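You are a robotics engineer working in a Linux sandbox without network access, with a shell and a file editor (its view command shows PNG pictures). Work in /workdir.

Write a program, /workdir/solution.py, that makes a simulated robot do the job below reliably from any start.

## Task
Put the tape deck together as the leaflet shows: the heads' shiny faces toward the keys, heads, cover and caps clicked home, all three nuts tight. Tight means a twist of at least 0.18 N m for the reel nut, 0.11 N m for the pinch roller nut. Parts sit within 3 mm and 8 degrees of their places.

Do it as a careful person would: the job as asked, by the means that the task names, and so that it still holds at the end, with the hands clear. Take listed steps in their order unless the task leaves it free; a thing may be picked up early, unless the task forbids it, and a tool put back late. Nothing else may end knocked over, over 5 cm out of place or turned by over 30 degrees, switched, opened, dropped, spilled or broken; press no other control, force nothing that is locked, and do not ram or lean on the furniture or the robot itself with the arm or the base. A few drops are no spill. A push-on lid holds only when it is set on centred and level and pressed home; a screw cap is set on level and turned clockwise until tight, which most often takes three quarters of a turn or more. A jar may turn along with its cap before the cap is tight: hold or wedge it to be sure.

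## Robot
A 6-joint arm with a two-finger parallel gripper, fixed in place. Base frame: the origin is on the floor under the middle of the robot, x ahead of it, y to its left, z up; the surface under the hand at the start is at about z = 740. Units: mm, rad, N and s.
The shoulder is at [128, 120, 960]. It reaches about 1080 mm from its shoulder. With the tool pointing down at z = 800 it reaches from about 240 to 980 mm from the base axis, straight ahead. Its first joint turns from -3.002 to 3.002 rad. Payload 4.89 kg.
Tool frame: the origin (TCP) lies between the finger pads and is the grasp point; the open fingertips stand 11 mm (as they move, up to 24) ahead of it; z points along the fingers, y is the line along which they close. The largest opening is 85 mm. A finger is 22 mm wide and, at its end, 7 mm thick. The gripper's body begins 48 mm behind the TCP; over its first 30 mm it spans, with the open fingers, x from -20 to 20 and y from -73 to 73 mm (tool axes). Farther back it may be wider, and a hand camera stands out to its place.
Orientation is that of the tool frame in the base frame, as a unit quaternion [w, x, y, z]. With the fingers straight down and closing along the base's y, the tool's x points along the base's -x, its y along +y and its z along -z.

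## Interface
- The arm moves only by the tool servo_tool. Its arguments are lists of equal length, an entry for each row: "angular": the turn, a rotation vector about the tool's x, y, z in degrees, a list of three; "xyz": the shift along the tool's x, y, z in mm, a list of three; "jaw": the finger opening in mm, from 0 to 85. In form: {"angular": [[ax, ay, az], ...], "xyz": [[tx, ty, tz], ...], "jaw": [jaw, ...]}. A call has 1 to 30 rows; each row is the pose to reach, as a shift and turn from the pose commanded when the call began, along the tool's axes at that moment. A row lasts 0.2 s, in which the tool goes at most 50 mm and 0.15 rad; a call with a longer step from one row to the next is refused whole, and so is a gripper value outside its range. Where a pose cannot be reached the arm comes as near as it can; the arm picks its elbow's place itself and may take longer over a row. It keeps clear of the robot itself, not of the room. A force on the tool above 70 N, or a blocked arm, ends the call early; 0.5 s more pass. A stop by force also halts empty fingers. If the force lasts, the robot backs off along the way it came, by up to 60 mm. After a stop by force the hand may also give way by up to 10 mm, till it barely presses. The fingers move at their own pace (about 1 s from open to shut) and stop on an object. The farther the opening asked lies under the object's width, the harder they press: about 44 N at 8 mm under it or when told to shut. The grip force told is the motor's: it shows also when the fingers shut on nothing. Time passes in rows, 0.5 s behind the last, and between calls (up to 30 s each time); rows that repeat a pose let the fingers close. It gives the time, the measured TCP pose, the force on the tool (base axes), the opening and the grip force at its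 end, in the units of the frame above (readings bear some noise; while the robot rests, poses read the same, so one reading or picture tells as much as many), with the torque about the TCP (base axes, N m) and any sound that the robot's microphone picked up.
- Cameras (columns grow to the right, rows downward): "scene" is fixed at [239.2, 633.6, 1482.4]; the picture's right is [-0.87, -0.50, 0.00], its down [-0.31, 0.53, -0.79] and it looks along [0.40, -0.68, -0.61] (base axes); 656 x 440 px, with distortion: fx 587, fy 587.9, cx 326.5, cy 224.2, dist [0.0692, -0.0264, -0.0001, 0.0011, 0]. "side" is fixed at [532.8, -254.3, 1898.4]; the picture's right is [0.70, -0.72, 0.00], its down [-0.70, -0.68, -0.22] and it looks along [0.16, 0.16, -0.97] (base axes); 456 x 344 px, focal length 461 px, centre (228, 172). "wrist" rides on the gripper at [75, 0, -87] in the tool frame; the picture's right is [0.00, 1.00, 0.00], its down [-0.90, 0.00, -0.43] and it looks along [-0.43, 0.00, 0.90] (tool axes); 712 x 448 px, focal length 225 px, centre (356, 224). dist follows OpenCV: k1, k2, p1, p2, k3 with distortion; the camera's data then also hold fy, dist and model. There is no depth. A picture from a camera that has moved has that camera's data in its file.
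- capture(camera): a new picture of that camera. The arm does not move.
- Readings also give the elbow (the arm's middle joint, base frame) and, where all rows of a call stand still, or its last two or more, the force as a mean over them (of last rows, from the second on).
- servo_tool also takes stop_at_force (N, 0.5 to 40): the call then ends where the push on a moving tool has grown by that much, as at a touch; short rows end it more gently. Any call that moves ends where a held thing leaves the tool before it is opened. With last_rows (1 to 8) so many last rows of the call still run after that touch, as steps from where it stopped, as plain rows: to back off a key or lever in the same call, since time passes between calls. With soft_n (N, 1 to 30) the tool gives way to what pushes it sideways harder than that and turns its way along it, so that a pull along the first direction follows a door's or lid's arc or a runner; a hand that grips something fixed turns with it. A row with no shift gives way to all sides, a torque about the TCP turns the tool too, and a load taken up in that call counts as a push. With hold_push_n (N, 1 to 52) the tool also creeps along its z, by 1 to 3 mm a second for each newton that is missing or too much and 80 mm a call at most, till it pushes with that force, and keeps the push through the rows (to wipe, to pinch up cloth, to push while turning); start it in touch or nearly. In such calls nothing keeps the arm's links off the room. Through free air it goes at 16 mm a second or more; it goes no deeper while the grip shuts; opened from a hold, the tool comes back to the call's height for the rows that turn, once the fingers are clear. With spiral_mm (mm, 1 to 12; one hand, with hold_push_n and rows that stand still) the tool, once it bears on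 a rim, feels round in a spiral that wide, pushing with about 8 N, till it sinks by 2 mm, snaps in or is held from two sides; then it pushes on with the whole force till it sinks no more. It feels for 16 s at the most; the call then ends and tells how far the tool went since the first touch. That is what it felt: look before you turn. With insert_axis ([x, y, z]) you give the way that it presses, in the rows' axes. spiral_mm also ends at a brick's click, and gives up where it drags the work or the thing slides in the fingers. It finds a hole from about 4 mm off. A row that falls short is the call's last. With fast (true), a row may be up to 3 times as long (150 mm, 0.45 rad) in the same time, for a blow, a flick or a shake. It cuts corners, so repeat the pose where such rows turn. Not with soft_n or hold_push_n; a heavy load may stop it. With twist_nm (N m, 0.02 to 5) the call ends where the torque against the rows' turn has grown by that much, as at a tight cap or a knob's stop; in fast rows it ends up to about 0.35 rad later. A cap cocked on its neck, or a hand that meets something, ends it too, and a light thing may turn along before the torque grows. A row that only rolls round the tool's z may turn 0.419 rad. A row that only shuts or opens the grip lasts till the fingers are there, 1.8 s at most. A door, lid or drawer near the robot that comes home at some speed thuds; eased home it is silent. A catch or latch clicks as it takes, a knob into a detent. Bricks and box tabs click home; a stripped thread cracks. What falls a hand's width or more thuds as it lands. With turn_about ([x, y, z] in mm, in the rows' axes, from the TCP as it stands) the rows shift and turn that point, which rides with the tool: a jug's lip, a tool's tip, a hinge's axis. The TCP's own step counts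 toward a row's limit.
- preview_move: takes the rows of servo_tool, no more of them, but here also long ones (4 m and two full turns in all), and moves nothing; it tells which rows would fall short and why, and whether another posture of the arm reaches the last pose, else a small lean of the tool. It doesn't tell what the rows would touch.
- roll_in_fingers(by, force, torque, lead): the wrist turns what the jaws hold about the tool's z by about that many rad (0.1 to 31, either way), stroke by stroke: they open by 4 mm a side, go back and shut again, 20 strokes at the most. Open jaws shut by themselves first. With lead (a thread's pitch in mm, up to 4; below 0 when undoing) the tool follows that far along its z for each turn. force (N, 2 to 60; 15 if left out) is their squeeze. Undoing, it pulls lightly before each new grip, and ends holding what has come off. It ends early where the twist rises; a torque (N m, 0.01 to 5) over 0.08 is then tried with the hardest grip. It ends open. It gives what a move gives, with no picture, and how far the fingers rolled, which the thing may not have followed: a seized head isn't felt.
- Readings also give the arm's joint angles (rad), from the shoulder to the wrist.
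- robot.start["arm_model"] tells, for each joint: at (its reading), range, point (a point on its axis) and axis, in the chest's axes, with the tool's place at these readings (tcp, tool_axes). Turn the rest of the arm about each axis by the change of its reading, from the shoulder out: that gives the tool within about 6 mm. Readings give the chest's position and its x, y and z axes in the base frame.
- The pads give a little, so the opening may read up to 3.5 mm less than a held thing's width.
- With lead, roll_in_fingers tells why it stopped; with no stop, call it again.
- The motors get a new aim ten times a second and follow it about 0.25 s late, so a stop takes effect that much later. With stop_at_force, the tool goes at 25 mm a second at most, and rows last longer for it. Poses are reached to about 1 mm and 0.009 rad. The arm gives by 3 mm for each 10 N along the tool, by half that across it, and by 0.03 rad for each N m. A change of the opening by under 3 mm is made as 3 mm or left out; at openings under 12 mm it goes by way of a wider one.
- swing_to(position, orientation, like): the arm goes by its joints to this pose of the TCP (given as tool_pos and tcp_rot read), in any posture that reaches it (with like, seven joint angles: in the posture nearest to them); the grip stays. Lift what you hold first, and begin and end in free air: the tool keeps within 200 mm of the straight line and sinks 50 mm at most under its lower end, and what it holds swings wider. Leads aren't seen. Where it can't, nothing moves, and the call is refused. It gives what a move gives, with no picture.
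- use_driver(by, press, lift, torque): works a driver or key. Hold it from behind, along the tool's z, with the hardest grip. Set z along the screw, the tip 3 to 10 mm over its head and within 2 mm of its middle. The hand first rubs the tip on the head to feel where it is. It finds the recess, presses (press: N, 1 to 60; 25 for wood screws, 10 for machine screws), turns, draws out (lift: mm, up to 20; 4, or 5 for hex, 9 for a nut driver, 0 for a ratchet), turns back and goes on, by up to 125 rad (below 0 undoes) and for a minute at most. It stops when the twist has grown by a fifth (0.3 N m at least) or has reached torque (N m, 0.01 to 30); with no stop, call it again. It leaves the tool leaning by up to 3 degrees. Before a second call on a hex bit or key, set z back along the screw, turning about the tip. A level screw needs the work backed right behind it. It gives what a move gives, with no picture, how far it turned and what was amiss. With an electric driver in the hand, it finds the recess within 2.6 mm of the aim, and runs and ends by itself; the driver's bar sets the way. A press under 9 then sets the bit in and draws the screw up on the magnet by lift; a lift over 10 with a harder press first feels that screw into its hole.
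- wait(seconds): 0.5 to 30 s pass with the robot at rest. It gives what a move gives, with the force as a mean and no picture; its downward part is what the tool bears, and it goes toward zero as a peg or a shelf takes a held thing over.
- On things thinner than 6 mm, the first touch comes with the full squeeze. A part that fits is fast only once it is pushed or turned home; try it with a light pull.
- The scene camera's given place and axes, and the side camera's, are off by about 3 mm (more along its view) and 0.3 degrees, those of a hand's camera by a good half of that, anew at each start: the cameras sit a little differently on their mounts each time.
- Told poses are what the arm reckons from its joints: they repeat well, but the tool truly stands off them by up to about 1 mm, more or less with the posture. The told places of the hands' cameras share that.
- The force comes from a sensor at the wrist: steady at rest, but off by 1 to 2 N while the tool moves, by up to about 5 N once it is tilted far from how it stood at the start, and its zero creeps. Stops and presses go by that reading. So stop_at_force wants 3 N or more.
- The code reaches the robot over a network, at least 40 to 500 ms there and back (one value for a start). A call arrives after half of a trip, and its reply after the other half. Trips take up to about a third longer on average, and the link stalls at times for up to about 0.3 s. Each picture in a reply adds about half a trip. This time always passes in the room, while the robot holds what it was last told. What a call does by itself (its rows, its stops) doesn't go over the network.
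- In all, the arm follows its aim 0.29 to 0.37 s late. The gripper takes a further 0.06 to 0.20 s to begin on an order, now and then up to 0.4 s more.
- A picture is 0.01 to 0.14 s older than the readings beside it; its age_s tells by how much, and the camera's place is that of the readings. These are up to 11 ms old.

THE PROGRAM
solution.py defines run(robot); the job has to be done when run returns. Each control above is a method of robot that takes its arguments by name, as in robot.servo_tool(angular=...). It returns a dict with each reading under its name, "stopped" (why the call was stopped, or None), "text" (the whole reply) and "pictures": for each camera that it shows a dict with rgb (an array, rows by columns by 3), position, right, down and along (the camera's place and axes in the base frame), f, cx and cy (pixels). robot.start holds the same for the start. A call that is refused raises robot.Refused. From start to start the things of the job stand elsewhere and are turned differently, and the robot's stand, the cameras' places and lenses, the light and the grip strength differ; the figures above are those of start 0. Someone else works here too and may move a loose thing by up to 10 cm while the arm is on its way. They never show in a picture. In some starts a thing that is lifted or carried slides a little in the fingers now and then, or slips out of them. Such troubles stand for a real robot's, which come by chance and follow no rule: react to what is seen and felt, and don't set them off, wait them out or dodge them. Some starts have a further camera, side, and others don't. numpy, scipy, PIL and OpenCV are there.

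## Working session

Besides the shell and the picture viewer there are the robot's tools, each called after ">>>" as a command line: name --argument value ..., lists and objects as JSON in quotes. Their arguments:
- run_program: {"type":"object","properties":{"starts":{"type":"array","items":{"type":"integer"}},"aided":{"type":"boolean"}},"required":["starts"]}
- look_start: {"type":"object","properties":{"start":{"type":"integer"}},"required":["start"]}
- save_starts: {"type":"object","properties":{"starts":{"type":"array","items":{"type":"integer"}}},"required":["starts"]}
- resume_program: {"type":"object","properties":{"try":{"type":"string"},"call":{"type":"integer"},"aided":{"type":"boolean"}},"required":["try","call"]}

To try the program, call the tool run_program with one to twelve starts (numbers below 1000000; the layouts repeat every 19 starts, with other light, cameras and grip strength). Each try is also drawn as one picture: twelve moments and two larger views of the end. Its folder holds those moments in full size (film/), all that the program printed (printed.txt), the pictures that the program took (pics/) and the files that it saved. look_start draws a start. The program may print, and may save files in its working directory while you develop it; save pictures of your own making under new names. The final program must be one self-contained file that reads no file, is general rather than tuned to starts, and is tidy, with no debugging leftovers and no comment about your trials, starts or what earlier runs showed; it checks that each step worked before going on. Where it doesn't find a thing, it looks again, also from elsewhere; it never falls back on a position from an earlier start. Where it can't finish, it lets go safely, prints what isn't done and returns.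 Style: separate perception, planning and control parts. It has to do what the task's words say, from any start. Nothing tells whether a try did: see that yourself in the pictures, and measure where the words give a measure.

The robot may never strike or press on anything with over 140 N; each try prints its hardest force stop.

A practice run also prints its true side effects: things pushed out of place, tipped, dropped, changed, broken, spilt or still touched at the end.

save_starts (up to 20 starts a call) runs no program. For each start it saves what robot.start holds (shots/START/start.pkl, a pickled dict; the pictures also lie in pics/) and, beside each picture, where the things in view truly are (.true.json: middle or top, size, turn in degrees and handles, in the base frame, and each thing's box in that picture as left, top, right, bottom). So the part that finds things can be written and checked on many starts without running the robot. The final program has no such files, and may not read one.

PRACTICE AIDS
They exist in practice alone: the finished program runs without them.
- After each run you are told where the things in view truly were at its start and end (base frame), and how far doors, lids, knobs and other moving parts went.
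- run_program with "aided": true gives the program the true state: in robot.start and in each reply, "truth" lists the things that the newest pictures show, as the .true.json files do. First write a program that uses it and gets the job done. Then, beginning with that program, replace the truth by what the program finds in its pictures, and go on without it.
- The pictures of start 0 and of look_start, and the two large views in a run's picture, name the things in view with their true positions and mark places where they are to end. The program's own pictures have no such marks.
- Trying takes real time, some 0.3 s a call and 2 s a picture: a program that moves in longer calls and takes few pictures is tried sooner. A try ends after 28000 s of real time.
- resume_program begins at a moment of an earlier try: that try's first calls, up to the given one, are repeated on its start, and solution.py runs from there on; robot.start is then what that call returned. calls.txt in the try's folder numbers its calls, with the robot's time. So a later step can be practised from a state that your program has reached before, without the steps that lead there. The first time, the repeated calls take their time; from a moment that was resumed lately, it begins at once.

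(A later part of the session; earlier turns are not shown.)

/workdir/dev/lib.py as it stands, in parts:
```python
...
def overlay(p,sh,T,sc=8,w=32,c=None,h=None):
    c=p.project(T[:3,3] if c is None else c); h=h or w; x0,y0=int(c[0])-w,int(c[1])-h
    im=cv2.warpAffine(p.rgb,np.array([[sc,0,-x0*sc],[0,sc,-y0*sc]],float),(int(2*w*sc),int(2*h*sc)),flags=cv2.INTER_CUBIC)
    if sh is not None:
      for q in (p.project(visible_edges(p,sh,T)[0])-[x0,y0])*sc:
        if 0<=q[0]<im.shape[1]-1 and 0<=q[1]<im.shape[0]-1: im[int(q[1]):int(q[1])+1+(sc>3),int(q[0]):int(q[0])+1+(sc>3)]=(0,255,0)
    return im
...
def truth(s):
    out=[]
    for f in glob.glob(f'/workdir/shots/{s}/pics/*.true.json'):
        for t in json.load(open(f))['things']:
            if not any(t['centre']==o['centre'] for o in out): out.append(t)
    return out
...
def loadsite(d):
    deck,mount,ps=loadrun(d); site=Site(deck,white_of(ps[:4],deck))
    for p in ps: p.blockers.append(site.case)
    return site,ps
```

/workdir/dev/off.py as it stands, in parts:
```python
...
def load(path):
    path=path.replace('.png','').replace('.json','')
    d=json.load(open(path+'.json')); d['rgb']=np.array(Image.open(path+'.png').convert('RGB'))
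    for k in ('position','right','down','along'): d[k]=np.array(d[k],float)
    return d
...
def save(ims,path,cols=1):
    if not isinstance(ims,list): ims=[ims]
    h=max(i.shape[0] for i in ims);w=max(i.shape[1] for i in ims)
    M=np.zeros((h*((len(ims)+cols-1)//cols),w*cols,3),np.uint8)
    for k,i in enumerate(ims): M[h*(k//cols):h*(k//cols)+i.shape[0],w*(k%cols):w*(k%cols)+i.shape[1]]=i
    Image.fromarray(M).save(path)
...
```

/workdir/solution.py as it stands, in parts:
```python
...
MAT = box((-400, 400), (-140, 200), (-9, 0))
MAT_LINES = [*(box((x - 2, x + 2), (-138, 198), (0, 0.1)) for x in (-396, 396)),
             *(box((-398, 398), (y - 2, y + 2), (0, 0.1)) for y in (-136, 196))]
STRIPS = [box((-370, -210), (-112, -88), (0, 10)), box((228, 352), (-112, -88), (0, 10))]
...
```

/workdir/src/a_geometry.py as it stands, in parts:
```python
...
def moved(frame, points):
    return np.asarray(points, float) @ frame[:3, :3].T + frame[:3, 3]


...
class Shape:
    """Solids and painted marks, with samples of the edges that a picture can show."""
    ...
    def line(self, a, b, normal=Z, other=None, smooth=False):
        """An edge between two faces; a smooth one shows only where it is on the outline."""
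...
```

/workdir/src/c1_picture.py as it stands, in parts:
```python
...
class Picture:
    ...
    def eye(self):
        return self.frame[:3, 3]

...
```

```bash
cd /workdir && cat src/c3_parts.py src/d1_space.py src/e1_arm.py; cat dev/lib.py dev/g2.py dev/t6.py
```

```text
def step_up(values, middle, width):
    return 1 / (1 + np.exp(np.clip((middle - values) / width, -30, 30)))


def colour_maps(picture, site):
    """For each colour, how far each pixel speaks for (1) or against (-1) a part of that colour."""
    stands_out = np.nan_to_num(picture.foreground_of(site), nan=0.6)
    logs = np.log(cv2.GaussianBlur(picture.rgb.astype(np.float32), (0, 0), 0.6) / site.white + 0.05)
    warm, yellow, bright = logs[..., 0] - logs[..., 1], logs[..., 1] - logs[..., 2], logs.mean(2)
    plain = step_up(-np.abs(warm), -0.22, 0.05) * step_up(-np.abs(yellow), -0.28, 0.06)
    grey = plain * step_up(bright, -1.15, 0.15)
    likeness = {BLACK: step_up(-bright, 0.75, 0.12) * np.maximum(plain, step_up(-bright, 1.9, 0.15)),
                GREY: grey, SHINY: grey,
                RED: step_up(warm, 0.45, 0.07),
                BLUE: step_up(-warm - yellow, 0.4, 0.08),
                BRASS: step_up(yellow - 0.7 * np.abs(warm), 0.35, 0.08)}
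    return np.array([2 * likeness[colour] * stands_out - 1 for colour in sorted(likeness)], np.float32)


def evidence(picture, site):
    """The picture's edge maps and colour maps in one stack."""
    if picture.evidence is None:
        picture.evidence = np.r_[picture.edge_maps - np.float32(0.2), colour_maps(picture, site)]
    return picture.evidence


def sample_evidence(picture, shape, rotations, centres):
    """The model's samples that the picture shows, for many poses: pose index, pixel, map and weight."""
    eyes = np.einsum("oji,oj->oi", rotations, picture.eye - centres)

    def turned(index, vectors):
        return np.einsum("pij,pj->pi", rotations[index], vectors)

    edge_pose, index = shape.edges_seen(eyes)
    edge_points = centres[edge_pose] + turned(edge_pose, shape.edges[index, :3])
    along = picture.project(edge_points + turned(edge_pose, shape.edges[index, 3:6])) - picture.project(edge_points)
    directions = np.round(np.arctan2(along[:, 1], along[:, 0]) * DIRECTIONS / np.pi) % DIRECTIONS
    lengths = np.linalg.norm(shape.edges[index, 3:6], axis=1)

    face_pose, index = shape.faces_seen(eyes)
    faces = shape.faces[index]
    face_points, normals = centres[face_pose] + turned(face_pose, faces[:, :3]), turned(face_pose, faces[:, 3:6])
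    areas = faces[:, 6] * (normals * unit(picture.eye - face_points)).sum(1)
    areas[np.isin(faces[:, 7], (SHINY, BRASS)) & (normals[:, 2] < 0.7)] *= 0.1   # metal mirrors the ground

    points = np.r_[edge_points, face_points]
    seen = picture.sees(points)
    return (np.r_[edge_pose, face_pose][seen], picture.project(points[seen]),
            np.r_[directions, DIRECTIONS - 1 + faces[:, 7]][seen].astype(int), np.r_[lengths, areas / 6][seen])


def support(pictures, site, shape, rotations, positions):
    """How well the pictures bear out the model at positions (turns, places, 3) near each other."""
    centres, scores = positions.mean(1), np.zeros(positions.shape[:2])
    for picture in pictures:
        maps = evidence(picture, site)
        strides = np.array([1, maps.shape[2]])
        owners, pixels, layers, weights = sample_evidence(picture, shape, rotations, centres)
        starts = np.round(pixels).astype(int) @ strides + layers * maps[0].size
        shifts = np.round(picture.project(positions) - picture.project(centres)[:, None]).astype(int) @ strides
        for place, column in enumerate(shifts.T):
            values = maps.take(starts + column[owners], mode="clip")
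            scores[:, place] += np.bincount(owners, weights * values, len(centres))
    return scores / len(pictures)


def resting_turns(kind, site, middle):
    """Orientations in which the part can lie there, and for each whether it leans on a step."""
    level = []
    for up in kind.rests:
        span = 360 if abs(up[2]) < 1 else max(kind.period, 1)
        level += [turn(Z, yaw) @ aligning(up, Z) for yaw in np.arange(0, span, min(20, 300 / kind.radius))]
    leaning = []
    for downhill in (*site.mat[:3, :2].T, *-site.mat[:3, :2].T):
        heights = site.height(middle + np.linspace(-1, 1, 9)[:, None] * (kind.radius + 2) * downhill)
        if (np.diff(heights) < 0).any():
            for angle in (14, 27, 40) if kind.radius < 25 else (5, 10, 20):
                leaning += [turn(np.cross(Z, downhill), angle) @ frame for frame in level]
    return np.array(level + leaning)[:, :3, :3], np.arange(len(level) + len(leaning)) >= len(level)


def settled(kind, site, rotations, places):
    """Positions (turns, places, 3) at which the part, so turned, touches the ground."""
    points = np.einsum("oij,pj->opi", rotations, kind.points)
    lowest = np.argsort(points[..., 2], 1)[:, :len(kind.points) // 2:max(1, len(kind.points) // 100)]
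    points = np.take_along_axis(points, lowest[..., None], 1)
    positions = np.tile(places, (len(rotations), 1, 1))
    for i, place in enumerate(places):
        positions[:, i, 2] = (site.height(points + place) - points[..., 2]).max(1)
    return positions


@dataclass(eq=False)
class Sighting:
    kind: Kind
    frame: np.ndarray
    score: float    # for weighing sightings against each other
    edges: float    # the share of its edges that were found
    colour: float   # from -1 to 1

    @property
    def is_sure(self):
        return self.edges > 0.25 and self.colour > -0.1


def judged(pictures, site, kind, frame):
    edge_length, colour, area = 0.0, 0.0, 1e-6
    for picture in pictures:
        _, pixels, layers, weights = sample_evidence(picture, kind.shape, frame[None, :3, :3], frame[None, :3, 3])
        columns, rows = np.round(pixels).astype(int).T
        is_face = layers >= DIRECTIONS
        colour += (weights * evidence(picture, site)[layers, rows, columns])[is_face].sum()
        area, edge_length = area + weights[is_face].sum(), edge_length + weights[~is_face].sum()
    edges = edge_fit(pictures, kind.shape, frame)
    return Sighting(kind, frame, (colour + 1.5 * edge_length * (edges - 0.2)) / len(pictures), edges, colour / area)


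def locate(pictures, site, kind, middle, radius=6.0):
    """The best pose for a part of this kind that lies within `radius` of `middle`."""
    rotations, leans = resting_turns(kind, site, middle)
    positions = settled(kind, site, rotations, middle + offsets_around(radius, 2.0))
    scores = support(pictures, site, kind.rough, rotations, positions)
    best_places, best_scores = scores.argmax(1), scores.max(1)
    sightings = []
    for group in (np.nonzero(~leans)[0], np.nonzero(leans)[0]):
        for i in group[np.argsort(-best_scores[group])[:6]]:
            if best_scores[i] > 0.6 * best_scores.max():
                stiffness = (1, 1, 3, 300, 300, 100) if leans[i] else (1, 1, 20, 1e7, 1e7, 100)
                frame = fitted(pictures, kind.shape, pose(positions[i, best_places[i]], rotations[i]),
                               (4, 3, 2, 2, 1.5), stiffness, np.eye(4))
                sightings.append(judged(pictures, site, kind, frame))
                sightings[-1].score *= 0.94 if leans[i] else 1
    return max(sightings, key=lambda sighting: sighting.score, default=None)


# =====================================================================================
# Planning
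# =====================================================================================

SHOULDER = np.array([60.0, 0, 960])   # where the arm's first two axes cross
UPPER_ARM, FOREARM, WRIST_SIDE, WRIST_LINK, TOOL_LENGTH = 425.0, 392.0, 134.0, 100.0, 242.0
ROLL_LIMIT = 170.0
STEEPEST = 60.0                       # the tool's largest lean


class Posture:
    """How the arm stands, elbow up, with the tool at a position and pointing one way."""

    def __init__(self, position, direction):
        self.wrist = position - TOOL_LENGTH * direction
        offset = self.wrist - SHOULDER
        radius = math.hypot(*offset[:2])
        swing = math.atan2(offset[1], offset[0]) - math.asin(min(1, WRIST_SIDE / radius))
        self.sideways = np.array([-math.sin(swing), math.cos(swing), 0])
        self.link = unit(np.cross(direction, self.sideways))
        self.unrolled = pose(position, np.stack([-self.link, np.cross(self.link, direction), direction], 1))
        self.forearm_end = self.wrist - WRIST_LINK * self.link - WRIST_SIDE * self.sideways
        self.span = np.linalg.norm(self.forearm_end - SHOULDER)
        self.possible = 220 < self.span < UPPER_ARM + FOREARM - 9 and radius > 280

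    def roll(self, tool):
        return heading(self.unrolled[:3, :3].T @ tool[:3, 0])

    def balls(self):
        """Centres and radii of balls that cover the wrist and the forearm."""
        outward = unit(self.forearm_end - SHOULDER)
        along = (UPPER_ARM ** 2 - FOREARM ** 2 + self.span ** 2) / (2 * self.span)
        elbow = SHOULDER + along * outward + math.sqrt(UPPER_ARM ** 2 - along ** 2) * np.cross(outward, self.sideways)
        centres = [self.wrist + 55 * self.unrolled[:3, 2], self.wrist, self.wrist - WRIST_LINK * self.link]
        centres += [self.forearm_end + share * (elbow - self.forearm_end) for share in (0, 0.2, 0.4, 0.6)]
        return np.array(centres), np.array([55, 70, 70, 70, 60, 60, 60])


def posture_of(tool):
    return Posture(tool[:3, 3], tool[:3, 2])


def roll_of(tool):
    return posture_of(tool).roll(tool)


def lean_of(tool):
    return angle_between(tool[:3, 2], -Z)


def reachable(tool):
    posture = posture_of(tool)
    return posture.possible and abs(posture.roll(tool)) < ROLL_LIMIT and lean_of(tool) <= STEEPEST


def twist_between(a, b):
    return cv2.Rodrigues(a[:3, :3].T @ b[:3, :3])[0].ravel()


def stretch(start, end, step=45.0, step_angle=7.5):
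    """Tool poses from `start` (left out) to `end` on a straight line, within the wrist's range."""
    twist, rolls = twist_between(start, end), (roll_of(start), roll_of(end))
    is_plain = np.linalg.norm(twist) < 0.3 and abs(rolls[1] - rolls[0]) < 180

    def at(share):
        position = start[:3, 3] + share * (end[:3, 3] - start[:3, 3])
        if is_plain:
            return placed(start @ small_motion([0, 0, 0, *share * twist]), position)
        direction = unit(start[:3, 2] + share * (end[:3, 2] - start[:3, 2]))
        return Posture(position, direction).unrolled @ turn(Z, rolls[0] + share * (rolls[1] - rolls[0]))

    count = max(1, math.ceil(np.linalg.norm(end[:3, 3] - start[:3, 3]) / step))
    while True:
        poses = [at(i / count) for i in range(count + 1)]
        largest = math.degrees(max(np.linalg.norm(twist_between(a, b)) for a, b in zip(poses, poses[1:])))
        if largest <= step_angle:
            return poses[1:]
        count = math.ceil(count * largest / step_angle)


@lru_cache(None)
def hand_points(opening):
    """Points on the hand, and how far each should stay from things: the more, the farther back."""
    hand = hand_shape(opening)
    points = [hand.edges[:, :3], CAMERA_HOUSING.surface(6)[0], CAMERA_HOUSING.corners]
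    for solid in hand.solids:
        spots, normals = solid.surface(8)
        points += [spots[hand.outside(spots + normals)], solid.corners[:8]]
    points = np.concatenate(points)
    return points, 0.6 + 0.04 * (finger_length(opening) - points[:, 2])


class Space:
    """A set of solids above the table, for telling how near something comes to them."""

    def __init__(self, solids, floor):
        self.solids, self.floor = list(solids), floor
        self.lows = np.array([solid.corners.min(0) for solid in self.solids])
        self.highs = np.array([solid.corners.max(0) for solid in self.solids])

    def gap(self, points, margins=0.0, enough=25.0):
        """The least distance, less the points' margins; only values below `enough` are exact."""
        margins = np.broadcast_to(margins, len(points))
        gap, reach = min(enough, (points[:, 2] - margins).min() - self.floor), enough + margins.max()
        lows, highs = self.lows - reach, self.highs + reach
        for i in np.nonzero(((lows < points.max(0)) & (highs > points.min(0))).all(1))[0]:
            near = ((points > lows[i]) & (points < highs[i])).all(1)
            if near.any():
                gap = min(gap, (self.solids[i].distance(points[near]) - margins[near]).min())
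        return gap

    def hand_gap(self, tool, opening, load=None, enough=25.0):
        """The gap left by the arm, the hand and the points `load` that it carries (tool frame)."""
        if not reachable(tool):
            return -np.inf
        points, margins = hand_points(round(opening))
        gaps = [self.gap(moved(tool, points), margins, enough), self.gap(*posture_of(tool).balls(), enough)]
        if load is not None:
            gaps.append(self.gap(moved(tool, load), 0, enough))
        return min(gaps)

    def route(self, start, end, opening, load=None, margin=14.0):
        """Corner poses of the lowest clear way: up, across and down. None if there is none."""
        def is_clear(a, b, needed):
            return all(self.hand_gap(tool, opening, load, needed + 1) > needed for tool in stretch(a, b, 15))

        if is_clear(start, end, margin):
            return [end]
        lowest = min(start[2, 3], end[2, 3])
        for height in np.arange(lowest + 20, self.floor + 420, 20):
            first, second = [raised(tool, max(0, height - tool[2, 3])) for tool in (start, end)]
            if is_clear(first, second, margin):
                if is_clear(start, first, -1.5) and is_clear(second, end, -1.5):
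                    return [first, second, end]
                return None
        return None


def hand_at(eye, yaw, pitch=0.0):
    """The tool pose that brings the hand camera to `eye`."""
    tool = tool_down(yaw, pitch)
    return placed(tool, eye - tool[:3, :3] @ HAND_CAMERA)


def overhead_view(space, target, yaw, height):
    """A pose from which `target` lies in the middle of the view ahead of the fingers."""
    for pitch in (-6, 8, 20, 32):
        eye = target + moved(turn(Z, yaw), [-height * math.tan(math.radians(pitch + 4)), 0, height])
        tool = hand_at(eye, yaw, pitch)
        if space.hand_gap(tool, WIDEST) > 20:
            return tool
    return None


def deck_views(space, deck):
    """Views of the deck from four sides and two heights."""
    ahead = heading(deck[:3, 3] - SHOULDER) - 12
    views = [overhead_view(space, moved(deck, [0, -35, 60]), ahead + yaw, height)
             for yaw, height in ((-130, 230), (-45, 170), (45, 230), (130, 170))]
    return [view for view in views if view is not None]


def table_views(space, deck, height=290.0):
    """Views that between them show all of the table round the deck, most of it twice or more."""
    views = []
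    for row, y in enumerate((100, -90, -280)):
        for x in np.array([-430, -150, 150, 430]) * (-1) ** row:
            views.append(overhead_view(space, moved(deck, [x, y, 0]), heading(deck[:3, 1]), height))
    return [view for view in views if view is not None]


def close_views(space, site, target, radius, tool):
    """Three near views of a place, from the left, from above and from the right."""
    ring = target + offsets_around(radius, radius)
    plans = []
    for height in np.arange(max(140, 2.8 * radius), 300, 30):
        for yaw in heading(site.mat[:3, 0]) + np.arange(0, 360, 30):
            for pitch in (0, 18, 32):
                eyes = [target + height * moved(turn(Z, yaw), [-math.tan(math.radians(pitch + ahead)), side, 1])
                        for ahead, side in ((18, 0.6), (-8, 0), (18, -0.6))]
                hidden = np.mean([site.case.hides(ring, eye) for eye in eyes])
                cost = height / 40 + pitch / 15 + abs(wrapped(yaw - heading(-tool[:3, 0]))) / 100 + 15 * hidden
                plans.append((cost, eyes, yaw, pitch))
    for _, eyes, yaw, pitch in sorted(plans, key=lambda plan: plan[0]):
        views = [hand_at(eye, yaw, pitch) for eye in eyes]
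        if all(space.hand_gap(view, WIDEST) > 18 for view in views):
            is_nearer = np.linalg.norm(views[0] - tool) < np.linalg.norm(views[-1] - tool)
            return views if is_nearer else views[::-1]
    return []


# =====================================================================================
# Control
# =====================================================================================

MOST_ROWS = 30


class Arm:
    """The robot's calls, in terms of tool poses in the base frame."""

    def __init__(self, robot):
        self.robot = robot
        self.mount = np.eye(4)
        self.sounds = []
        self.note(robot.start)
        self.opening = float(np.clip(self.gap, 0, WIDEST))

    def note(self, reply):
        w, x, y, z = reply["tcp_rot"]
        self.tool = pose(reply["tool_pos"], Rotation.from_quat([x, y, z, w]).as_matrix())
        self.gap, self.stopped = reply["finger_gap"], reply.get("stopped")
        self.force = np.array(reply.get("mean force", reply["contact_force"]))
        self.reply = reply
        if reply.get("heard"):
            self.sounds.append(str(reply["heard"]))

    def send(self, poses, **options):
        steps = [inverse(self.tool) @ tool for tool in poses]
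        self.note(self.robot.servo_tool(
            angular=[np.degrees(twist_between(np.eye(4), step)).tolist() for step in steps],
            xyz=[step[:3, 3].tolist() for step in steps], jaw=[self.opening] * len(steps), **options))

    def follow(self, corners, step=45.0, **options):
        """Go through the corner poses; tells whether the last one was reached."""
        rows, last = [], self.tool
        for corner in corners:
            if not np.allclose(corner, last, atol=1e-3):
                rows += ([last] if rows else []) + stretch(last, corner, step)
                last = corner
        rows = rows or [last]
        for first in range(0, len(rows), MOST_ROWS):
            self.send(rows[first:first + MOST_ROWS], **options)
            if self.stopped:
                return False
        return np.linalg.norm(self.tool[:3, 3] - last[:3, 3]) < 4

    def set_fingers(self, opening):
        self.opening = float(np.clip(opening, 0, WIDEST))
        self.send([self.tool])

    def look(self):
        data = self.robot.capture(camera="wrist")["pictures"]["wrist"]
        hand = hand_shape(round(float(np.clip(self.gap, 0, WIDEST))))
        return Picture(data, self.mount, [solid.at(self.tool) for solid in hand.solids])
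import pickle,time,json,glob,sys,os
for f in sorted(glob.glob('/workdir/src/[a-e]*.py')): exec(compile(open(f).read(),f,'exec'))
sys.path.insert(0,'/workdir/dev')
from off import load, save
np.set_printoptions(suppress=True,precision=2,linewidth=200)
def loadrun(d):
    d=glob.glob(f'/workdir/runs/{d}')[0]
    deck,mount,log=pickle.load(open(d+'/log.pkl','rb'))
    fs=sorted(glob.glob(d+'/pics/*wrist.png'))[1:]
    out=[]
    for f,l in zip(fs,log):
        p=Picture(load(f),mount,[s.at(l[1]) for s in hand_shape(round(min(85,l[2]))).solids]); p.tag=l[0]; p.file=f; p.log=l; out.append(p)
    return deck,mount,out
def overlay(p,sh,T,sc=8,w=32,c=None,h=None):
    c=p.project(T[:3,3] if c is None else c); h=h or w; x0,y0=int(c[0])-w,int(c[1])-h
    im=cv2.warpAffine(p.rgb,np.array([[sc,0,-x0*sc],[0,sc,-y0*sc]],float),(int(2*w*sc),int(2*h*sc)),flags=cv2.INTER_CUBIC)
    if sh is not None:
      for q in (p.project(visible_edges(p,sh,T)[0])-[x0,y0])*sc:
        if 0<=q[0]<im.shape[1]-1 and 0<=q[1]<im.shape[0]-1: im[int(q[1]):int(q[1])+1+(sc>3),int(q[0]):int(q[0])+1+(sc>3)]=(0,255,0)
    return im
def S(step=2.03): return Shape([],step,hidden=[box((0,1),(0,1),(-999,-998))])
def groups(ps):
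    out=[]
    for p in ps:
        if isinstance(p.tag,str): continue
        if out and np.allclose(out[-1][0],p.tag[0]): out[-1][2].append(p)
        else: out.append([p.tag[0],p.tag[1],[p]])
    return out
def truth(s):
    out=[]
    for f in glob.glob(f'/workdir/shots/{s}/pics/*.true.json'):
        for t in json.load(open(f))['things']:
            if not any(t['centre']==o['centre'] for o in out): out.append(t)
    return out
def near(ps,c): return min(groups(ps),key=lambda g:np.linalg.norm(g[0]-c))[2]
BY={k.name:k for k in KINDS}
def loadsite(d):
    deck,mount,ps=loadrun(d); site=Site(deck,white_of(ps[:4],deck))
    for p in ps: p.blockers.append(site.case)
    return site,ps
import pickle
def run(robot):
    arm=Arm(robot)
    site=Site(spot_deck([Picture(robot.start['pictures']['scene'])])); extra=[]
    def space(): return Space(site.solids+extra, TABLE_HEIGHT)
    log=[]
    orig=robot.capture; last={}
    class R:
        def __getattr__(s,n): return getattr(robot,n)
        def capture(s,**k):
            r=orig(**k); last['t']=r.get('truth'); return r
    arm.robot=R()
    def shots(views,tag):
        out=[]
        for v in views:
            r=space().route(arm.tool,v,85)
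            ok=r is not None and arm.follow(r)
            if not ok: print('fail',tag,r is None,arm.stopped); continue
            out.append(arm.look()); log.append((tag,arm.tool,arm.gap,last['t']))
        return out
    pics=shots(deck_views(space(),site.deck),'deck')
    deck,arm.mount=calibrate(pics,site.deck); site=Site(deck)
    print(np.round(deck[:3,3],1),round(edge_fit(pics,DECK,deck),2))
    spots=find_spots(shots(table_views(space(),site.mat),'table'),site); todo=[]
    for s in spots:
        (x,y),r=cv2.minEnclosingCircle(s[:,:2].astype(np.float32)); z=s[:,2].mean()
        extra.append(cylinder(r,(z-6,z+(70 if r>75 else 30)),x,y))
        if r<75 and moved(inverse(site.mat),[x,y,z])[1]<190 and moved(inverse(site.mat),[x,y,z])[0]<490 and z<790: todo.append((np.array([x,y,z]),r))
    while todo:
        k=int(np.argmin([np.linalg.norm(c-arm.tool[:3,3]) for c,r in todo])); c,r=todo.pop(k)
        todo=[t for t in todo if np.linalg.norm(t[0]-c)>25]
        shots(close_views(space(),site,c,r,arm.tool),(c,r))
    pickle.dump((deck,arm.mount,log),open('log.pkl','wb'))
exec(open('/workdir/dev/lib.py').read())
out={}
for s in map(int,sys.argv[1:]):
    site,ps=loadsite(f'011_start{s}'); print(s,site.white)
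    for t in truth(s):
        c=np.array(t['centre']); k=BY[t['name']]; pics=near(ps,c); t0=time.time()
        r=locate(pics,site,k,c,6)
        if r is None: print('  none',t['name']); continue
        off={'head':-4,'cover':-4}.get(k.name.split()[-1],0); d=moved(r.frame,[0,0,off])-c; tl=angle_between(r.frame[:3,2],Z)
        out[s,t['name'],tuple(c)]=r.frame
        if np.linalg.norm(d)>2.2 or abs(tl-t['tilt'])>5 or not r.is_sure or time.time()-t0>3: print('  ',t['name'],d,round(tl),t['tilt'],f'{r.score:.0f} {r.edges:.2f} {r.colour:.2f} {time.time()-t0:.1f}s')
pickle.dump(out,open(f'/tmp/loc{sys.argv[1]}.pkl','wb'))
```

View /workdir/start0/pics/000_scene.png

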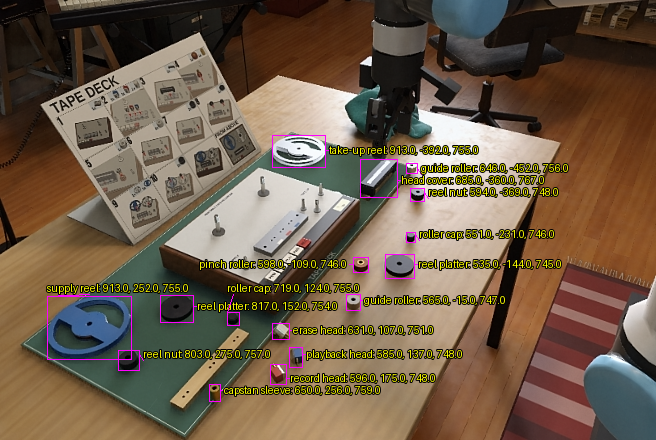

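```bash
cd /workdir && ls runs; ls runs/011_start0 | head; ls runs/011_start0/pics | head -20; cat dev/xl2.py dev/e5.py dev/e6.py dev/e7.py; cat dev/mont.py; python - <<'E'
import json,glob
for f in glob.glob('shots/0/pics/*scene*.true.json'):
    d=json.load(open(f)); print(d.keys())
    for t in d['things']: print(t)
E
```

```text
002_start1
003_start0
004_start0
005_start0
006_start0
007_start0
008_start0
009_start0
010_start0
010_start13
010_start7
010_start8
011_start0
011_start1
011_start11
011_start13
011_start15
011_start17
011_start2
011_start3
011_start4
011_start7
011_start8
011_start9
calls.txt
film
film.png
log.pkl
pics
printed.txt
solution.py
000_scene.json
000_scene.png
000_side.json
000_side.png
000_wrist.json
000_wrist.png
003_wrist.json
003_wrist.png
005_wrist.json
005_wrist.png
008_wrist.json
008_wrist.png
010_wrist.json
010_wrist.png
013_wrist.json
013_wrist.png
015_wrist.json
015_wrist.png
018_wrist.json
018_wrist.png
np.set_printoptions(suppress=True, precision=2, linewidth=200)
SKIP=('time_s','tool_pos','tcp_rot','contact_force','ft_torque','finger_gap','gripper_force','text','pictures','elbow','chest position','chest axes','joint angles','truth','arm_model','stopped',"joints allow a turn about the tool's z of")
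def tip(w): return float(np.interp(w,[0,14,28,41,54,70,85],[23.8,24.4,23.7,22.3,20.2,16.5,11.1]))
class A:
    def __init__(s, robot):
        s.r=robot; s.take(robot.start); s.jaw=float(np.clip(s.last['finger_gap'],0,85))
    def take(s, rep):
        s.last=rep; q=rep['tcp_rot']; s.T=pose(rep['tool_pos'],Rotation.from_quat([*q[1:],q[0]]).as_matrix()); return rep
    def go(s, T, step=45, hold=0, **kw):
        while True:
            D=inverse(s.T)@T; d=D[:3,3]; w=Rotation.from_matrix(D[:3,:3]).as_rotvec()
            n=max(1,math.ceil(np.linalg.norm(d)/step),math.ceil(np.linalg.norm(w)/0.13))
            k=[(i+1)/n for i in range(min(n,30-hold))]; k+=[k[-1]]*hold
            rep=s.take(s.r.servo_tool(angular=[(np.degrees(w)*a).tolist() for a in k],xyz=[(d*a).tolist() for a in k],jaw=[s.jaw]*len(k),**kw))
            if rep['stopped'] or k[-1]==1: return rep
    def still(s,n=2,**kw):
        return s.take(s.r.servo_tool(angular=[[0,0,0]]*n,xyz=[[0,0,0]]*n,jaw=[s.jaw]*n,**kw))
    def grip(s,j): s.jaw=float(j); return s.still(1)
    def up(s,z): return s.go(placed(s.T,[*s.T[:2,3],z]))
    def cap(s,c='wrist'): return s.r.capture(camera=c)
    def show(s,tag='',ref=None):
        l=s.last
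        print(tag,'t',l['time_s'],'p' if ref is None else 'dp',s.T[:3,3]-(0 if ref is None else ref[:3,3]),'F',l['contact_force'],'T',l['ft_torque'],'gap',l['finger_gap'],'gf',l['gripper_force'],{k:v for k,v in l.items() if k not in SKIP and v and not k.startswith('stopped in')},(l['stopped'] or '')[:70])
    def pick(s,T,open_,close=0):
        s.jaw=float(open_); s.go(placed(T,[*T[:2,3],900])); s.go(T@shift(z=-30)); s.go(T,step=10,stop_at_force=8); s.show('at',T); s.grip(close); s.show('grip',T); s.up(900); s.show('up')
    def hover(s,T,h):
        s.go(placed(T,[*T[:2,3],900])); s.go(raised(T,h+3)); s.go(raised(T,h)); s.show('hover',T)
DK=pose([786,-70.5,749])@turn(Z,-90)
def top(x,y,ztip,w,yaw=0): return pose([x,y,ztip+tip(w)])@tool_down(yaw)
def dk(u,v,ztip,w,yaw=0): 
    p=moved(DK,[u,v,0]); return top(p[0],p[1],ztip,w,yaw)
def run(robot):
    a=A(robot)
    z=unit([-0.895,0.446,0]); H=pose([593.76,175.79,748],np.stack([Z,np.cross(z,Z),z],1))
    al=math.radians(50); tz=-np.array([math.sin(al),0,math.cos(al)]); tx=np.array([-math.cos(al),0,math.sin(al)])
    G=pose([0.3,0,0.3],np.stack([tx,np.cross(tz,tx),tz],1))@shift(z=-tip(18))
    a.pick(H@G,30); a.cap()
    T=DK@shift(-20,-53,78)@G
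    a.hover(T,11); a.cap(); a.cap('scene')
    a.go(raised(T,-2),step=1.5,stop_at_force=5); a.show('down',T); a.cap()
    ax=(a.T[:3,:3].T@-Z).tolist()
    a.still(10,hold_push_n=15,insert_axis=ax,spiral_mm=2); a.show('spiral',T); print(a.last['text']); a.cap()
    a.still(10,hold_push_n=30,insert_axis=ax); a.show('push',T)
    a.grip(30); a.show('open',T); a.go(a.T@shift(z=-40)); a.cap(); a.up(900)
    # cover
    a.pick(top(686,-360.5,770,32,90),50); a.cap()
    T=dk(-20,-53,818+11,32,90)
    a.hover(T,22); a.cap()
    a.go(raised(T,-2),step=2,stop_at_force=5); a.show('down',T); a.cap()
    a.still(10,hold_push_n=30,spiral_mm=2); a.show('spiral',T)
    a.still(10,hold_push_n=40); a.show('push',T)
    a.grip(45); a.up(900); a.cap()
    # sleeve
    a.pick(top(651.07,255.63,759,14,90),28); a.cap()
    T=dk(66,-46,811+10,14,90)
    a.hover(T,25); a.cap()
    a.go(raised(T,-2),step=2,stop_at_force=5); a.show('down',T)
    a.still(10,hold_push_n=10,spiral_mm=2); a.show('spiral',T)
    a.grip(22); a.up(900)
    # pinch roller, set 2.5 mm off on purpose
    a.pick(top(599.46,-109.46,743,28,0),42); a.cap()
    T=dk(74,-72,811+3,28,20)
    a.hover(shift(2.5,0,0)@T,27); a.cap()
    a.go(raised(shift(2.5,0,0)@T,-2),step=2,stop_at_force=5); a.show('down',T)
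    a.still(10,hold_push_n=10,spiral_mm=4); a.show('spiral',T)
    a.grip(34); a.up(900); a.cap()
    # pinch nut
    a.pick(top(740.85,-268.65,753,21,0),35); a.cap()
    T=dk(74,-72,824+4,21,20)
    a.hover(T,14); a.cap()
    a.go(raised(T,-2),step=1.5,stop_at_force=5); a.show('down',T)
    a.still(10,hold_push_n=8,spiral_mm=2); a.show('spiral',T); a.cap()
    for k in range(3):
        a.take(robot.roll_in_fingers(by=20,force=20,torque=0.16,lead=1.5)); a.show('roll',T); print(a.last['text'])
    a.jaw=a.last['finger_gap']; a.cap(); a.up(900); a.cap()
def run(robot):
    a=A(robot)
    def hd(rep):
        for t in rep.get('truth',[]):
            if 'record' in str(t.get('name')): print(t)
    hd(a.cap()); hd(a.cap('scene'))
    a.jaw=30
    a.grip(0); a.show('grip'); hd(a.cap())
def run(robot):
    a=A(robot); a.jaw=30
    a.up(900)
    z=turn(Z,-2)[:3,:3]@unit([-0.895,0.446,0]); H=pose([564.76,245.79,748],np.stack([Z,np.cross(z,Z),z],1))
    al=math.radians(50); tz=-np.array([math.sin(al),0,math.cos(al)]); tx=np.array([-math.cos(al),0,math.sin(al)])
    G=pose([0.3,0,0.3],np.stack([tx,np.cross(tz,tx),tz],1))@shift(z=-tip(18))
    T=H@G
    a.go(placed(T,[*T[:2,3],900])); a.go(T@shift(z=-30)); a.cap(); a.go(T,step=10,stop_at_force=8); a.show('at',T); a.cap(); a.grip(0); a.show('grip',T); a.cap(); a.up(900); a.show('up'); a.cap()
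    T=DK@shift(-20,-53,78)@G
    a.hover(T,11); a.cap()
    a.go(raised(T,-2),step=1.5,stop_at_force=5); a.show('down',T); a.cap()
    ax=(a.T[:3,:3].T@-Z).tolist()
    a.still(10,hold_push_n=15,insert_axis=ax,spiral_mm=2); a.show('spiral',T); print(a.last['stopped']); a.cap()
    a.grip(30); a.show('open',T); a.go(a.T@shift(z=-40)); a.cap(); a.up(900)
    a.jaw=0; P=dk(-20,-53,749+87,0,0); a.hover(P,10); a.cap()
    a.go(raised(P,-3),step=1.5,stop_at_force=5); a.show('down',P)
    a.still(10,hold_push_n=30); a.show('push',P); a.up(900); a.jaw=60; a.still(3); print(a.cap()['truth'])
import sys
from PIL import Image
# usage: mont.py out cols scale [crop=l,t,r,b] files...
out,cols,sc=sys.argv[1],int(sys.argv[2]),float(sys.argv[3]); fs=sys.argv[4:]; crop=None
if fs[0].startswith('crop='): crop=tuple(map(int,fs[0][5:].split(','))); fs=fs[1:]
ims=[Image.open(f).convert('RGB') for f in fs]
if crop: ims=[i.crop(crop) for i in ims]
ims=[i.resize((int(i.width*sc),int(i.height*sc)),Image.BICUBIC) for i in ims]
w=max(i.width for i in ims);h=max(i.height for i in ims)
M=Image.new('RGB',(w*cols,h*((len(ims)+cols-1)//cols)))
from PIL import ImageDraw
for k,i in enumerate(ims):
    ImageDraw.Draw(i).text((3,3),fs[k].split('/')[-1][:-4],fill=(255,255,0))
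    M.paste(i,(w*(k%cols),h*(k//cols)))
M.save(out)
dict_keys(['time_s', 'things'])
{'name': 'reel platter', 'centre': [817.0, 152.0, 754.0], 'size': [54.0, 54.0, 10.0], 'yaw': -90.0, 'tilt': 0, 'foot_top_z': [749.0, 759.0], 'box': [160, 295, 193, 322]}
{'name': 'supply reel', 'centre': [913.0, 252.0, 755.0], 'size': [127.0, 127.0, 12.0], 'yaw': -90.0, 'tilt': 0, 'foot_top_z': [749.0, 761.0], 'box': [47, 296, 131, 359]}
{'name': 'guide roller', 'centre': [565.0, -15.0, 747.0], 'size': [24.0, 24.0, 14.0], 'yaw': -17.0, 'tilt': 0, 'foot_top_z': [740.0, 754.0], 'box': [346, 294, 360, 310]}
{'name': 'reel platter', 'centre': [535.0, -144.0, 745.0], 'size': [54.0, 54.0, 10.0], 'yaw': 98.0, 'tilt': 0, 'foot_top_z': [740.0, 750.0], 'box': [385, 254, 414, 278]}
{'name': 'take-up reel', 'centre': [913.0, -392.0, 755.0], 'size': [127.0, 127.0, 12.0], 'yaw': -90.0, 'tilt': 0, 'foot_top_z': [749.0, 761.0], 'box': [272, 135, 325, 167]}
{'name': 'guide roller', 'centre': [646.0, -452.0, 756.0], 'size': [24.0, 24.0, 14.0], 'yaw': -128.0, 'tilt': 0, 'foot_top_z': [749.0, 763.0], 'box': [406, 163, 417, 173]}
{'name': 'capstan sleeve', 'centre': [650.0, 256.0, 759.0], 'size': [14.0, 14.0, 20.0], 'yaw': -61.0, 'tilt': 0, 'foot_top_z': [749.0, 769.0], 'box': [209, 384, 220, 401]}
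{'name': 'pinch roller', 'centre': [598.0, -109.0, 746.0], 'size': [28.0, 28.0, 13.0], 'yaw': 12.0, 'tilt': 0, 'foot_top_z': [740.0, 753.0], 'box': [353, 257, 368, 272]}
{'name': 'reel nut', 'centre': [803.0, 275.0, 757.0], 'size': [28.0, 28.0, 17.0], 'yaw': -90.0, 'tilt': 0, 'foot_top_z': [749.0, 766.0], 'box': [118, 350, 139, 370]}
{'name': 'roller cap', 'centre': [719.0, 124.0, 755.0], 'size': [18.0, 18.0, 12.0], 'yaw': -111.0, 'tilt': 0, 'foot_top_z': [749.0, 761.0], 'box': [227, 312, 239, 325]}
{'name': 'reel nut', 'centre': [594.0, -369.0, 748.0], 'size': [28.0, 28.0, 17.0], 'yaw': -121.0, 'tilt': 0, 'foot_top_z': [740.0, 757.0], 'box': [410, 188, 424, 201]}
{'name': 'roller cap', 'centre': [551.0, -231.0, 746.0], 'size': [18.0, 18.0, 12.0], 'yaw': 138.0, 'tilt': 0, 'foot_top_z': [740.0, 752.0], 'box': [406, 232, 415, 242]}
{'name': 'erase head', 'centre': [631.0, 107.0, 751.0], 'size': [16.0, 18.0, 26.0], 'yaw': 180.0, 'tilt': 62, 'foot_top_z': [738.0, 764.0], 'box': [272, 323, 289, 339]}
{'name': 'record head', 'centre': [596.0, 175.0, 748.0], 'size': [16.0, 18.0, 26.0], 'yaw': -101.0, 'tilt': 90, 'foot_top_z': [740.0, 756.0], 'box': [270, 364, 286, 384]}
{'name': 'playback head', 'centre': [585.0, 137.0, 748.0], 'size': [16.0, 18.0, 26.0], 'yaw': 56.0, 'tilt': 90, 'foot_top_z': [740.0, 756.0], 'box': [289, 347, 302, 367]}
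{'name': 'head cover', 'centre': [685.0, -360.0, 767.0], 'size': [118.0, 32.0, 33.0], 'yaw': -90.0, 'tilt': 0, 'foot_top_z': [751.0, 784.0], 'box': [360, 159, 397, 197]}
```

>>> save_starts --starts '[19,32,36,1001,2002,54321]'

```text
shots/19: start.pkl, pics/000_scene.true.json, pics/000_wrist.true.json, pics/000_side.true.json
shots/32: start.pkl, pics/000_scene.true.json, pics/000_wrist.true.json, pics/000_side.true.json
shots/36: start.pkl, pics/000_scene.true.json, pics/000_wrist.true.json, pics/000_side.true.json
shots/1001: start.pkl, pics/000_scene.true.json, pics/000_wrist.true.json, pics/000_side.true.json
shots/2002: start.pkl, pics/000_scene.true.json, pics/000_wrist.true.json, pics/000_side.true.json
shots/54321: start.pkl, pics/000_scene.true.json, pics/000_wrist.true.json, pics/000_side.true.json
```

```bash
cd /workdir && cat > dev/t7.py <<'E'
exec(open('/workdir/dev/lib.py').read())
site,ps=loadsite('011_start0')
M=Shape([*STRIPS,MAT],4.0)
for l in MAT_LINES:
    c=l.frame[:3,3]; a=np.array([l.half[0],0,0]) if l.half[0]>5 else np.array([0,l.half[1],0])
    M.line(c-a,c+a)
rows=[]
for i,c in ((8,[-390,-130,0]),(11,[390,-130,0])):
    best=sorted(ps[4:16],key=lambda p:np.linalg.norm(p.eye[:2]-moved(site.mat,c)[:2]))[0]
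    rows.append(overlay(best,M,site.mat,sc=5,w=80,h=50,c=moved(site.mat,np.array(c)*[0.8,0.85,1])))
save(np.vstack(rows),'/tmp/a.png') if False else cv2.imwrite('/tmp/a.png',np.vstack(rows)[...,::-1])
E
python dev/t7.py
```

```text
(no output)
```

View /tmp/a.png

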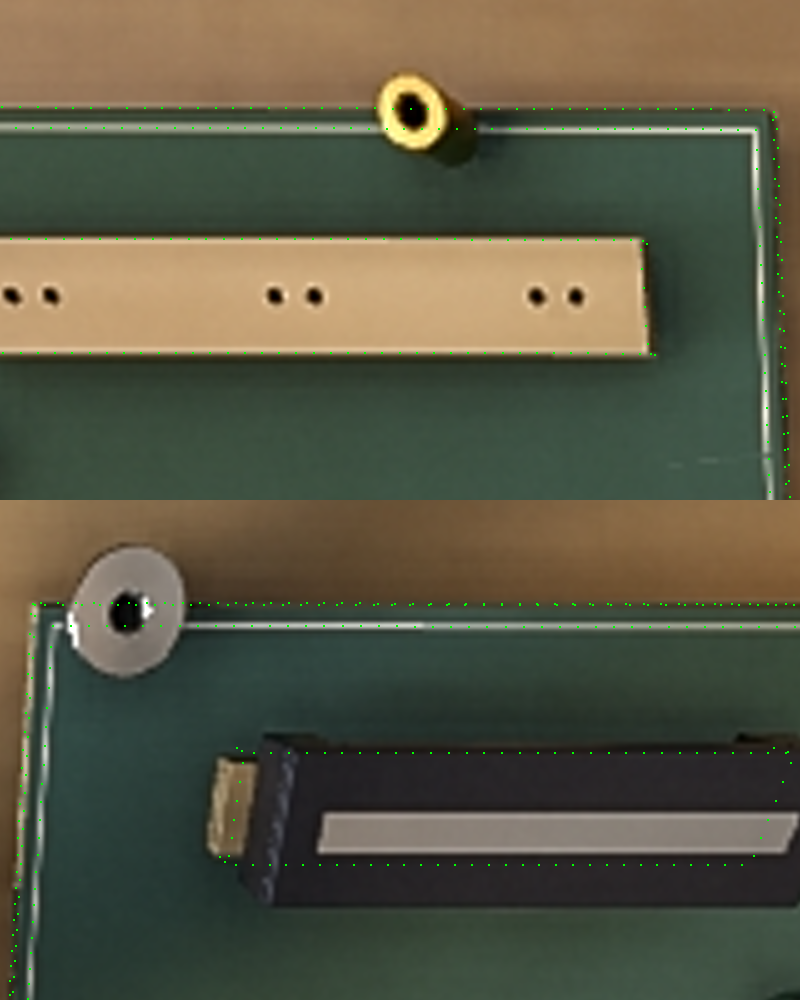

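```bash
cd /workdir && python - <<'E'
exec(open('/workdir/dev/lib.py').read())
for s in [0,19,13,32,17,36,1001,2002,54321,5,6]:
    st=pickle.load(open(f'shots/{s}/start.pkl','rb'))
    tr=truth(s)
    feet=sorted({t['foot_top_z'][0] for t in tr if t['tilt']==0 and 'cover' not in t['name']})
    j=st['arm_model']
    js=j['joints'] if isinstance(j,dict) and 'joints' in j else j
    print(s,s%19,st['chest position'],feet,list(st['pictures']),[t['centre'] for t in tr if t['name']=='supply reel'], {tuple(t['size']) for t in tr if t['name'] in('reel nut','supply reel','guide roller')}, np.round(st['tool_pos']))
print(j)
E
```

```text
0 0 [-0.0, 0.1, 960.1] [740.0, 749.0] ['scene', 'wrist', 'side'] [[913.0, 252.0, 755.0]] {(28.0, 28.0, 17.0), (127.0, 127.0, 12.0), (24.0, 24.0, 14.0)} [ 561. -127. 1015.]
19 0 [0.1, -0.1, 959.9] [740.0, 749.0] ['scene', 'wrist', 'side'] [[913.0, 252.0, 755.0]] {(28.0, 28.0, 17.0), (127.0, 127.0, 12.0), (24.0, 24.0, 14.0)} [ 453. -304. 1054.]
13 13 [-0.2, -0.0, 960.1] [740.0, 749.0] ['scene', 'wrist', 'side'] [[863.0, 352.0, 755.0]] {(28.0, 28.0, 17.0), (127.0, 127.0, 12.0), (24.0, 24.0, 14.0)} [ 393.  437. 1033.]
32 13 [0.1, 0.1, 959.7] [740.0, 749.0] ['scene', 'wrist', 'side'] [[863.0, 352.0, 755.0]] {(28.0, 28.0, 17.0), (127.0, 127.0, 12.0), (24.0, 24.0, 14.0)} [ 436.  308. 1031.]
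17 17 [-0.0, 0.0, 960.0] [740.0, 749.0] ['scene', 'wrist', 'side'] [[813.0, 302.0, 755.0]] {(28.0, 28.0, 17.0), (127.0, 127.0, 12.0), (24.0, 24.0, 14.0)} [ 544.  111. 1086.]
36 17 [-0.0, 0.1, 960.0] [740.0, 749.0] ['scene', 'wrist', 'side'] [[813.0, 302.0, 755.0]] {(28.0, 28.0, 17.0), (127.0, 127.0, 12.0), (24.0, 24.0, 14.0)} [ 385.  401. 1093.]
1001 13 [-0.0, 0.1, 960.0] [740.0, 749.0] ['scene', 'wrist', 'side'] [[863.0, 352.0, 755.0]] {(28.0, 28.0, 17.0), (127.0, 127.0, 12.0), (24.0, 24.0, 14.0)} [ 531.   27. 1080.]
2002 7 [0.0, -0.1, 959.9] [740.0, 749.0] ['scene', 'wrist', 'side'] [[397.0, 894.0, 755.0]] {(28.0, 28.0, 17.0), (127.0, 127.0, 12.0), (24.0, 24.0, 14.0)} [ 196.  598. 1026.]
54321 0 [-0.0, 0.0, 960.1] [740.0, 749.0] ['scene', 'wrist', 'side'] [[913.0, 252.0, 755.0]] {(28.0, 28.0, 17.0), (127.0, 127.0, 12.0), (24.0, 24.0, 14.0)} [ 521.  206. 1033.]
5 5 [-0.0, -0.1, 960.0] [740.0, 749.0] ['scene', 'wrist', 'side'] [[863.0, 302.0, 755.0]] {(28.0, 28.0, 17.0), (127.0, 127.0, 12.0), (24.0, 24.0, 14.0)} [ 531.  181. 1073.]
6 6 [-0.1, 0.3, 959.9] [740.0, 749.0] ['scene', 'wrist', 'side'] [[913.0, 352.0, 755.0]] {(28.0, 28.0, 17.0), (127.0, 127.0, 12.0), (24.0, 24.0, 14.0)} [ 398.  292. 1094.]
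{'at': [0.40788, -0.15062, 0.0, 1.83312, 1.6825, 1.57062, 0.40806], 'range': [[-2.96706, 2.96706], [-1.65806, 1.95477], [0.0, 0.0], [0.03491, 2.86234], [-1.15192, 4.76475], [-2.96706, 2.96706], [-3.05433, 3.05433]], 'point': [[60.0, 0.0, 0.0], [5.3, 126.7, 0.0], [5.3, 126.7, 0.0], [-1.3, -18.9, 420.2], [356.3, 135.7, 376.5], [305.9, 252.2, 376.5], [397.7, 291.9, 276.5]], 'axis': [[0.0, 0.0, 1.0], [-0.3967, 0.9179, 0.0], [0.0, 0.0, 0.0], [-0.3967, 0.9179, 0.0], [0.3967, -0.9179, 0.0], [-0.9179, -0.3967, -0.0001], [0.0, 0.0002, -1.0]], 'slides': [False, False, False, False, False, False, False], 'tcp': [397.7, 292.0, 134.5], 'tool_axes': [[-1.0, 0.0001, 0.0], [0.0001, 1.0, 0.0002], [0.0, 0.0002, -1.0]]}
```

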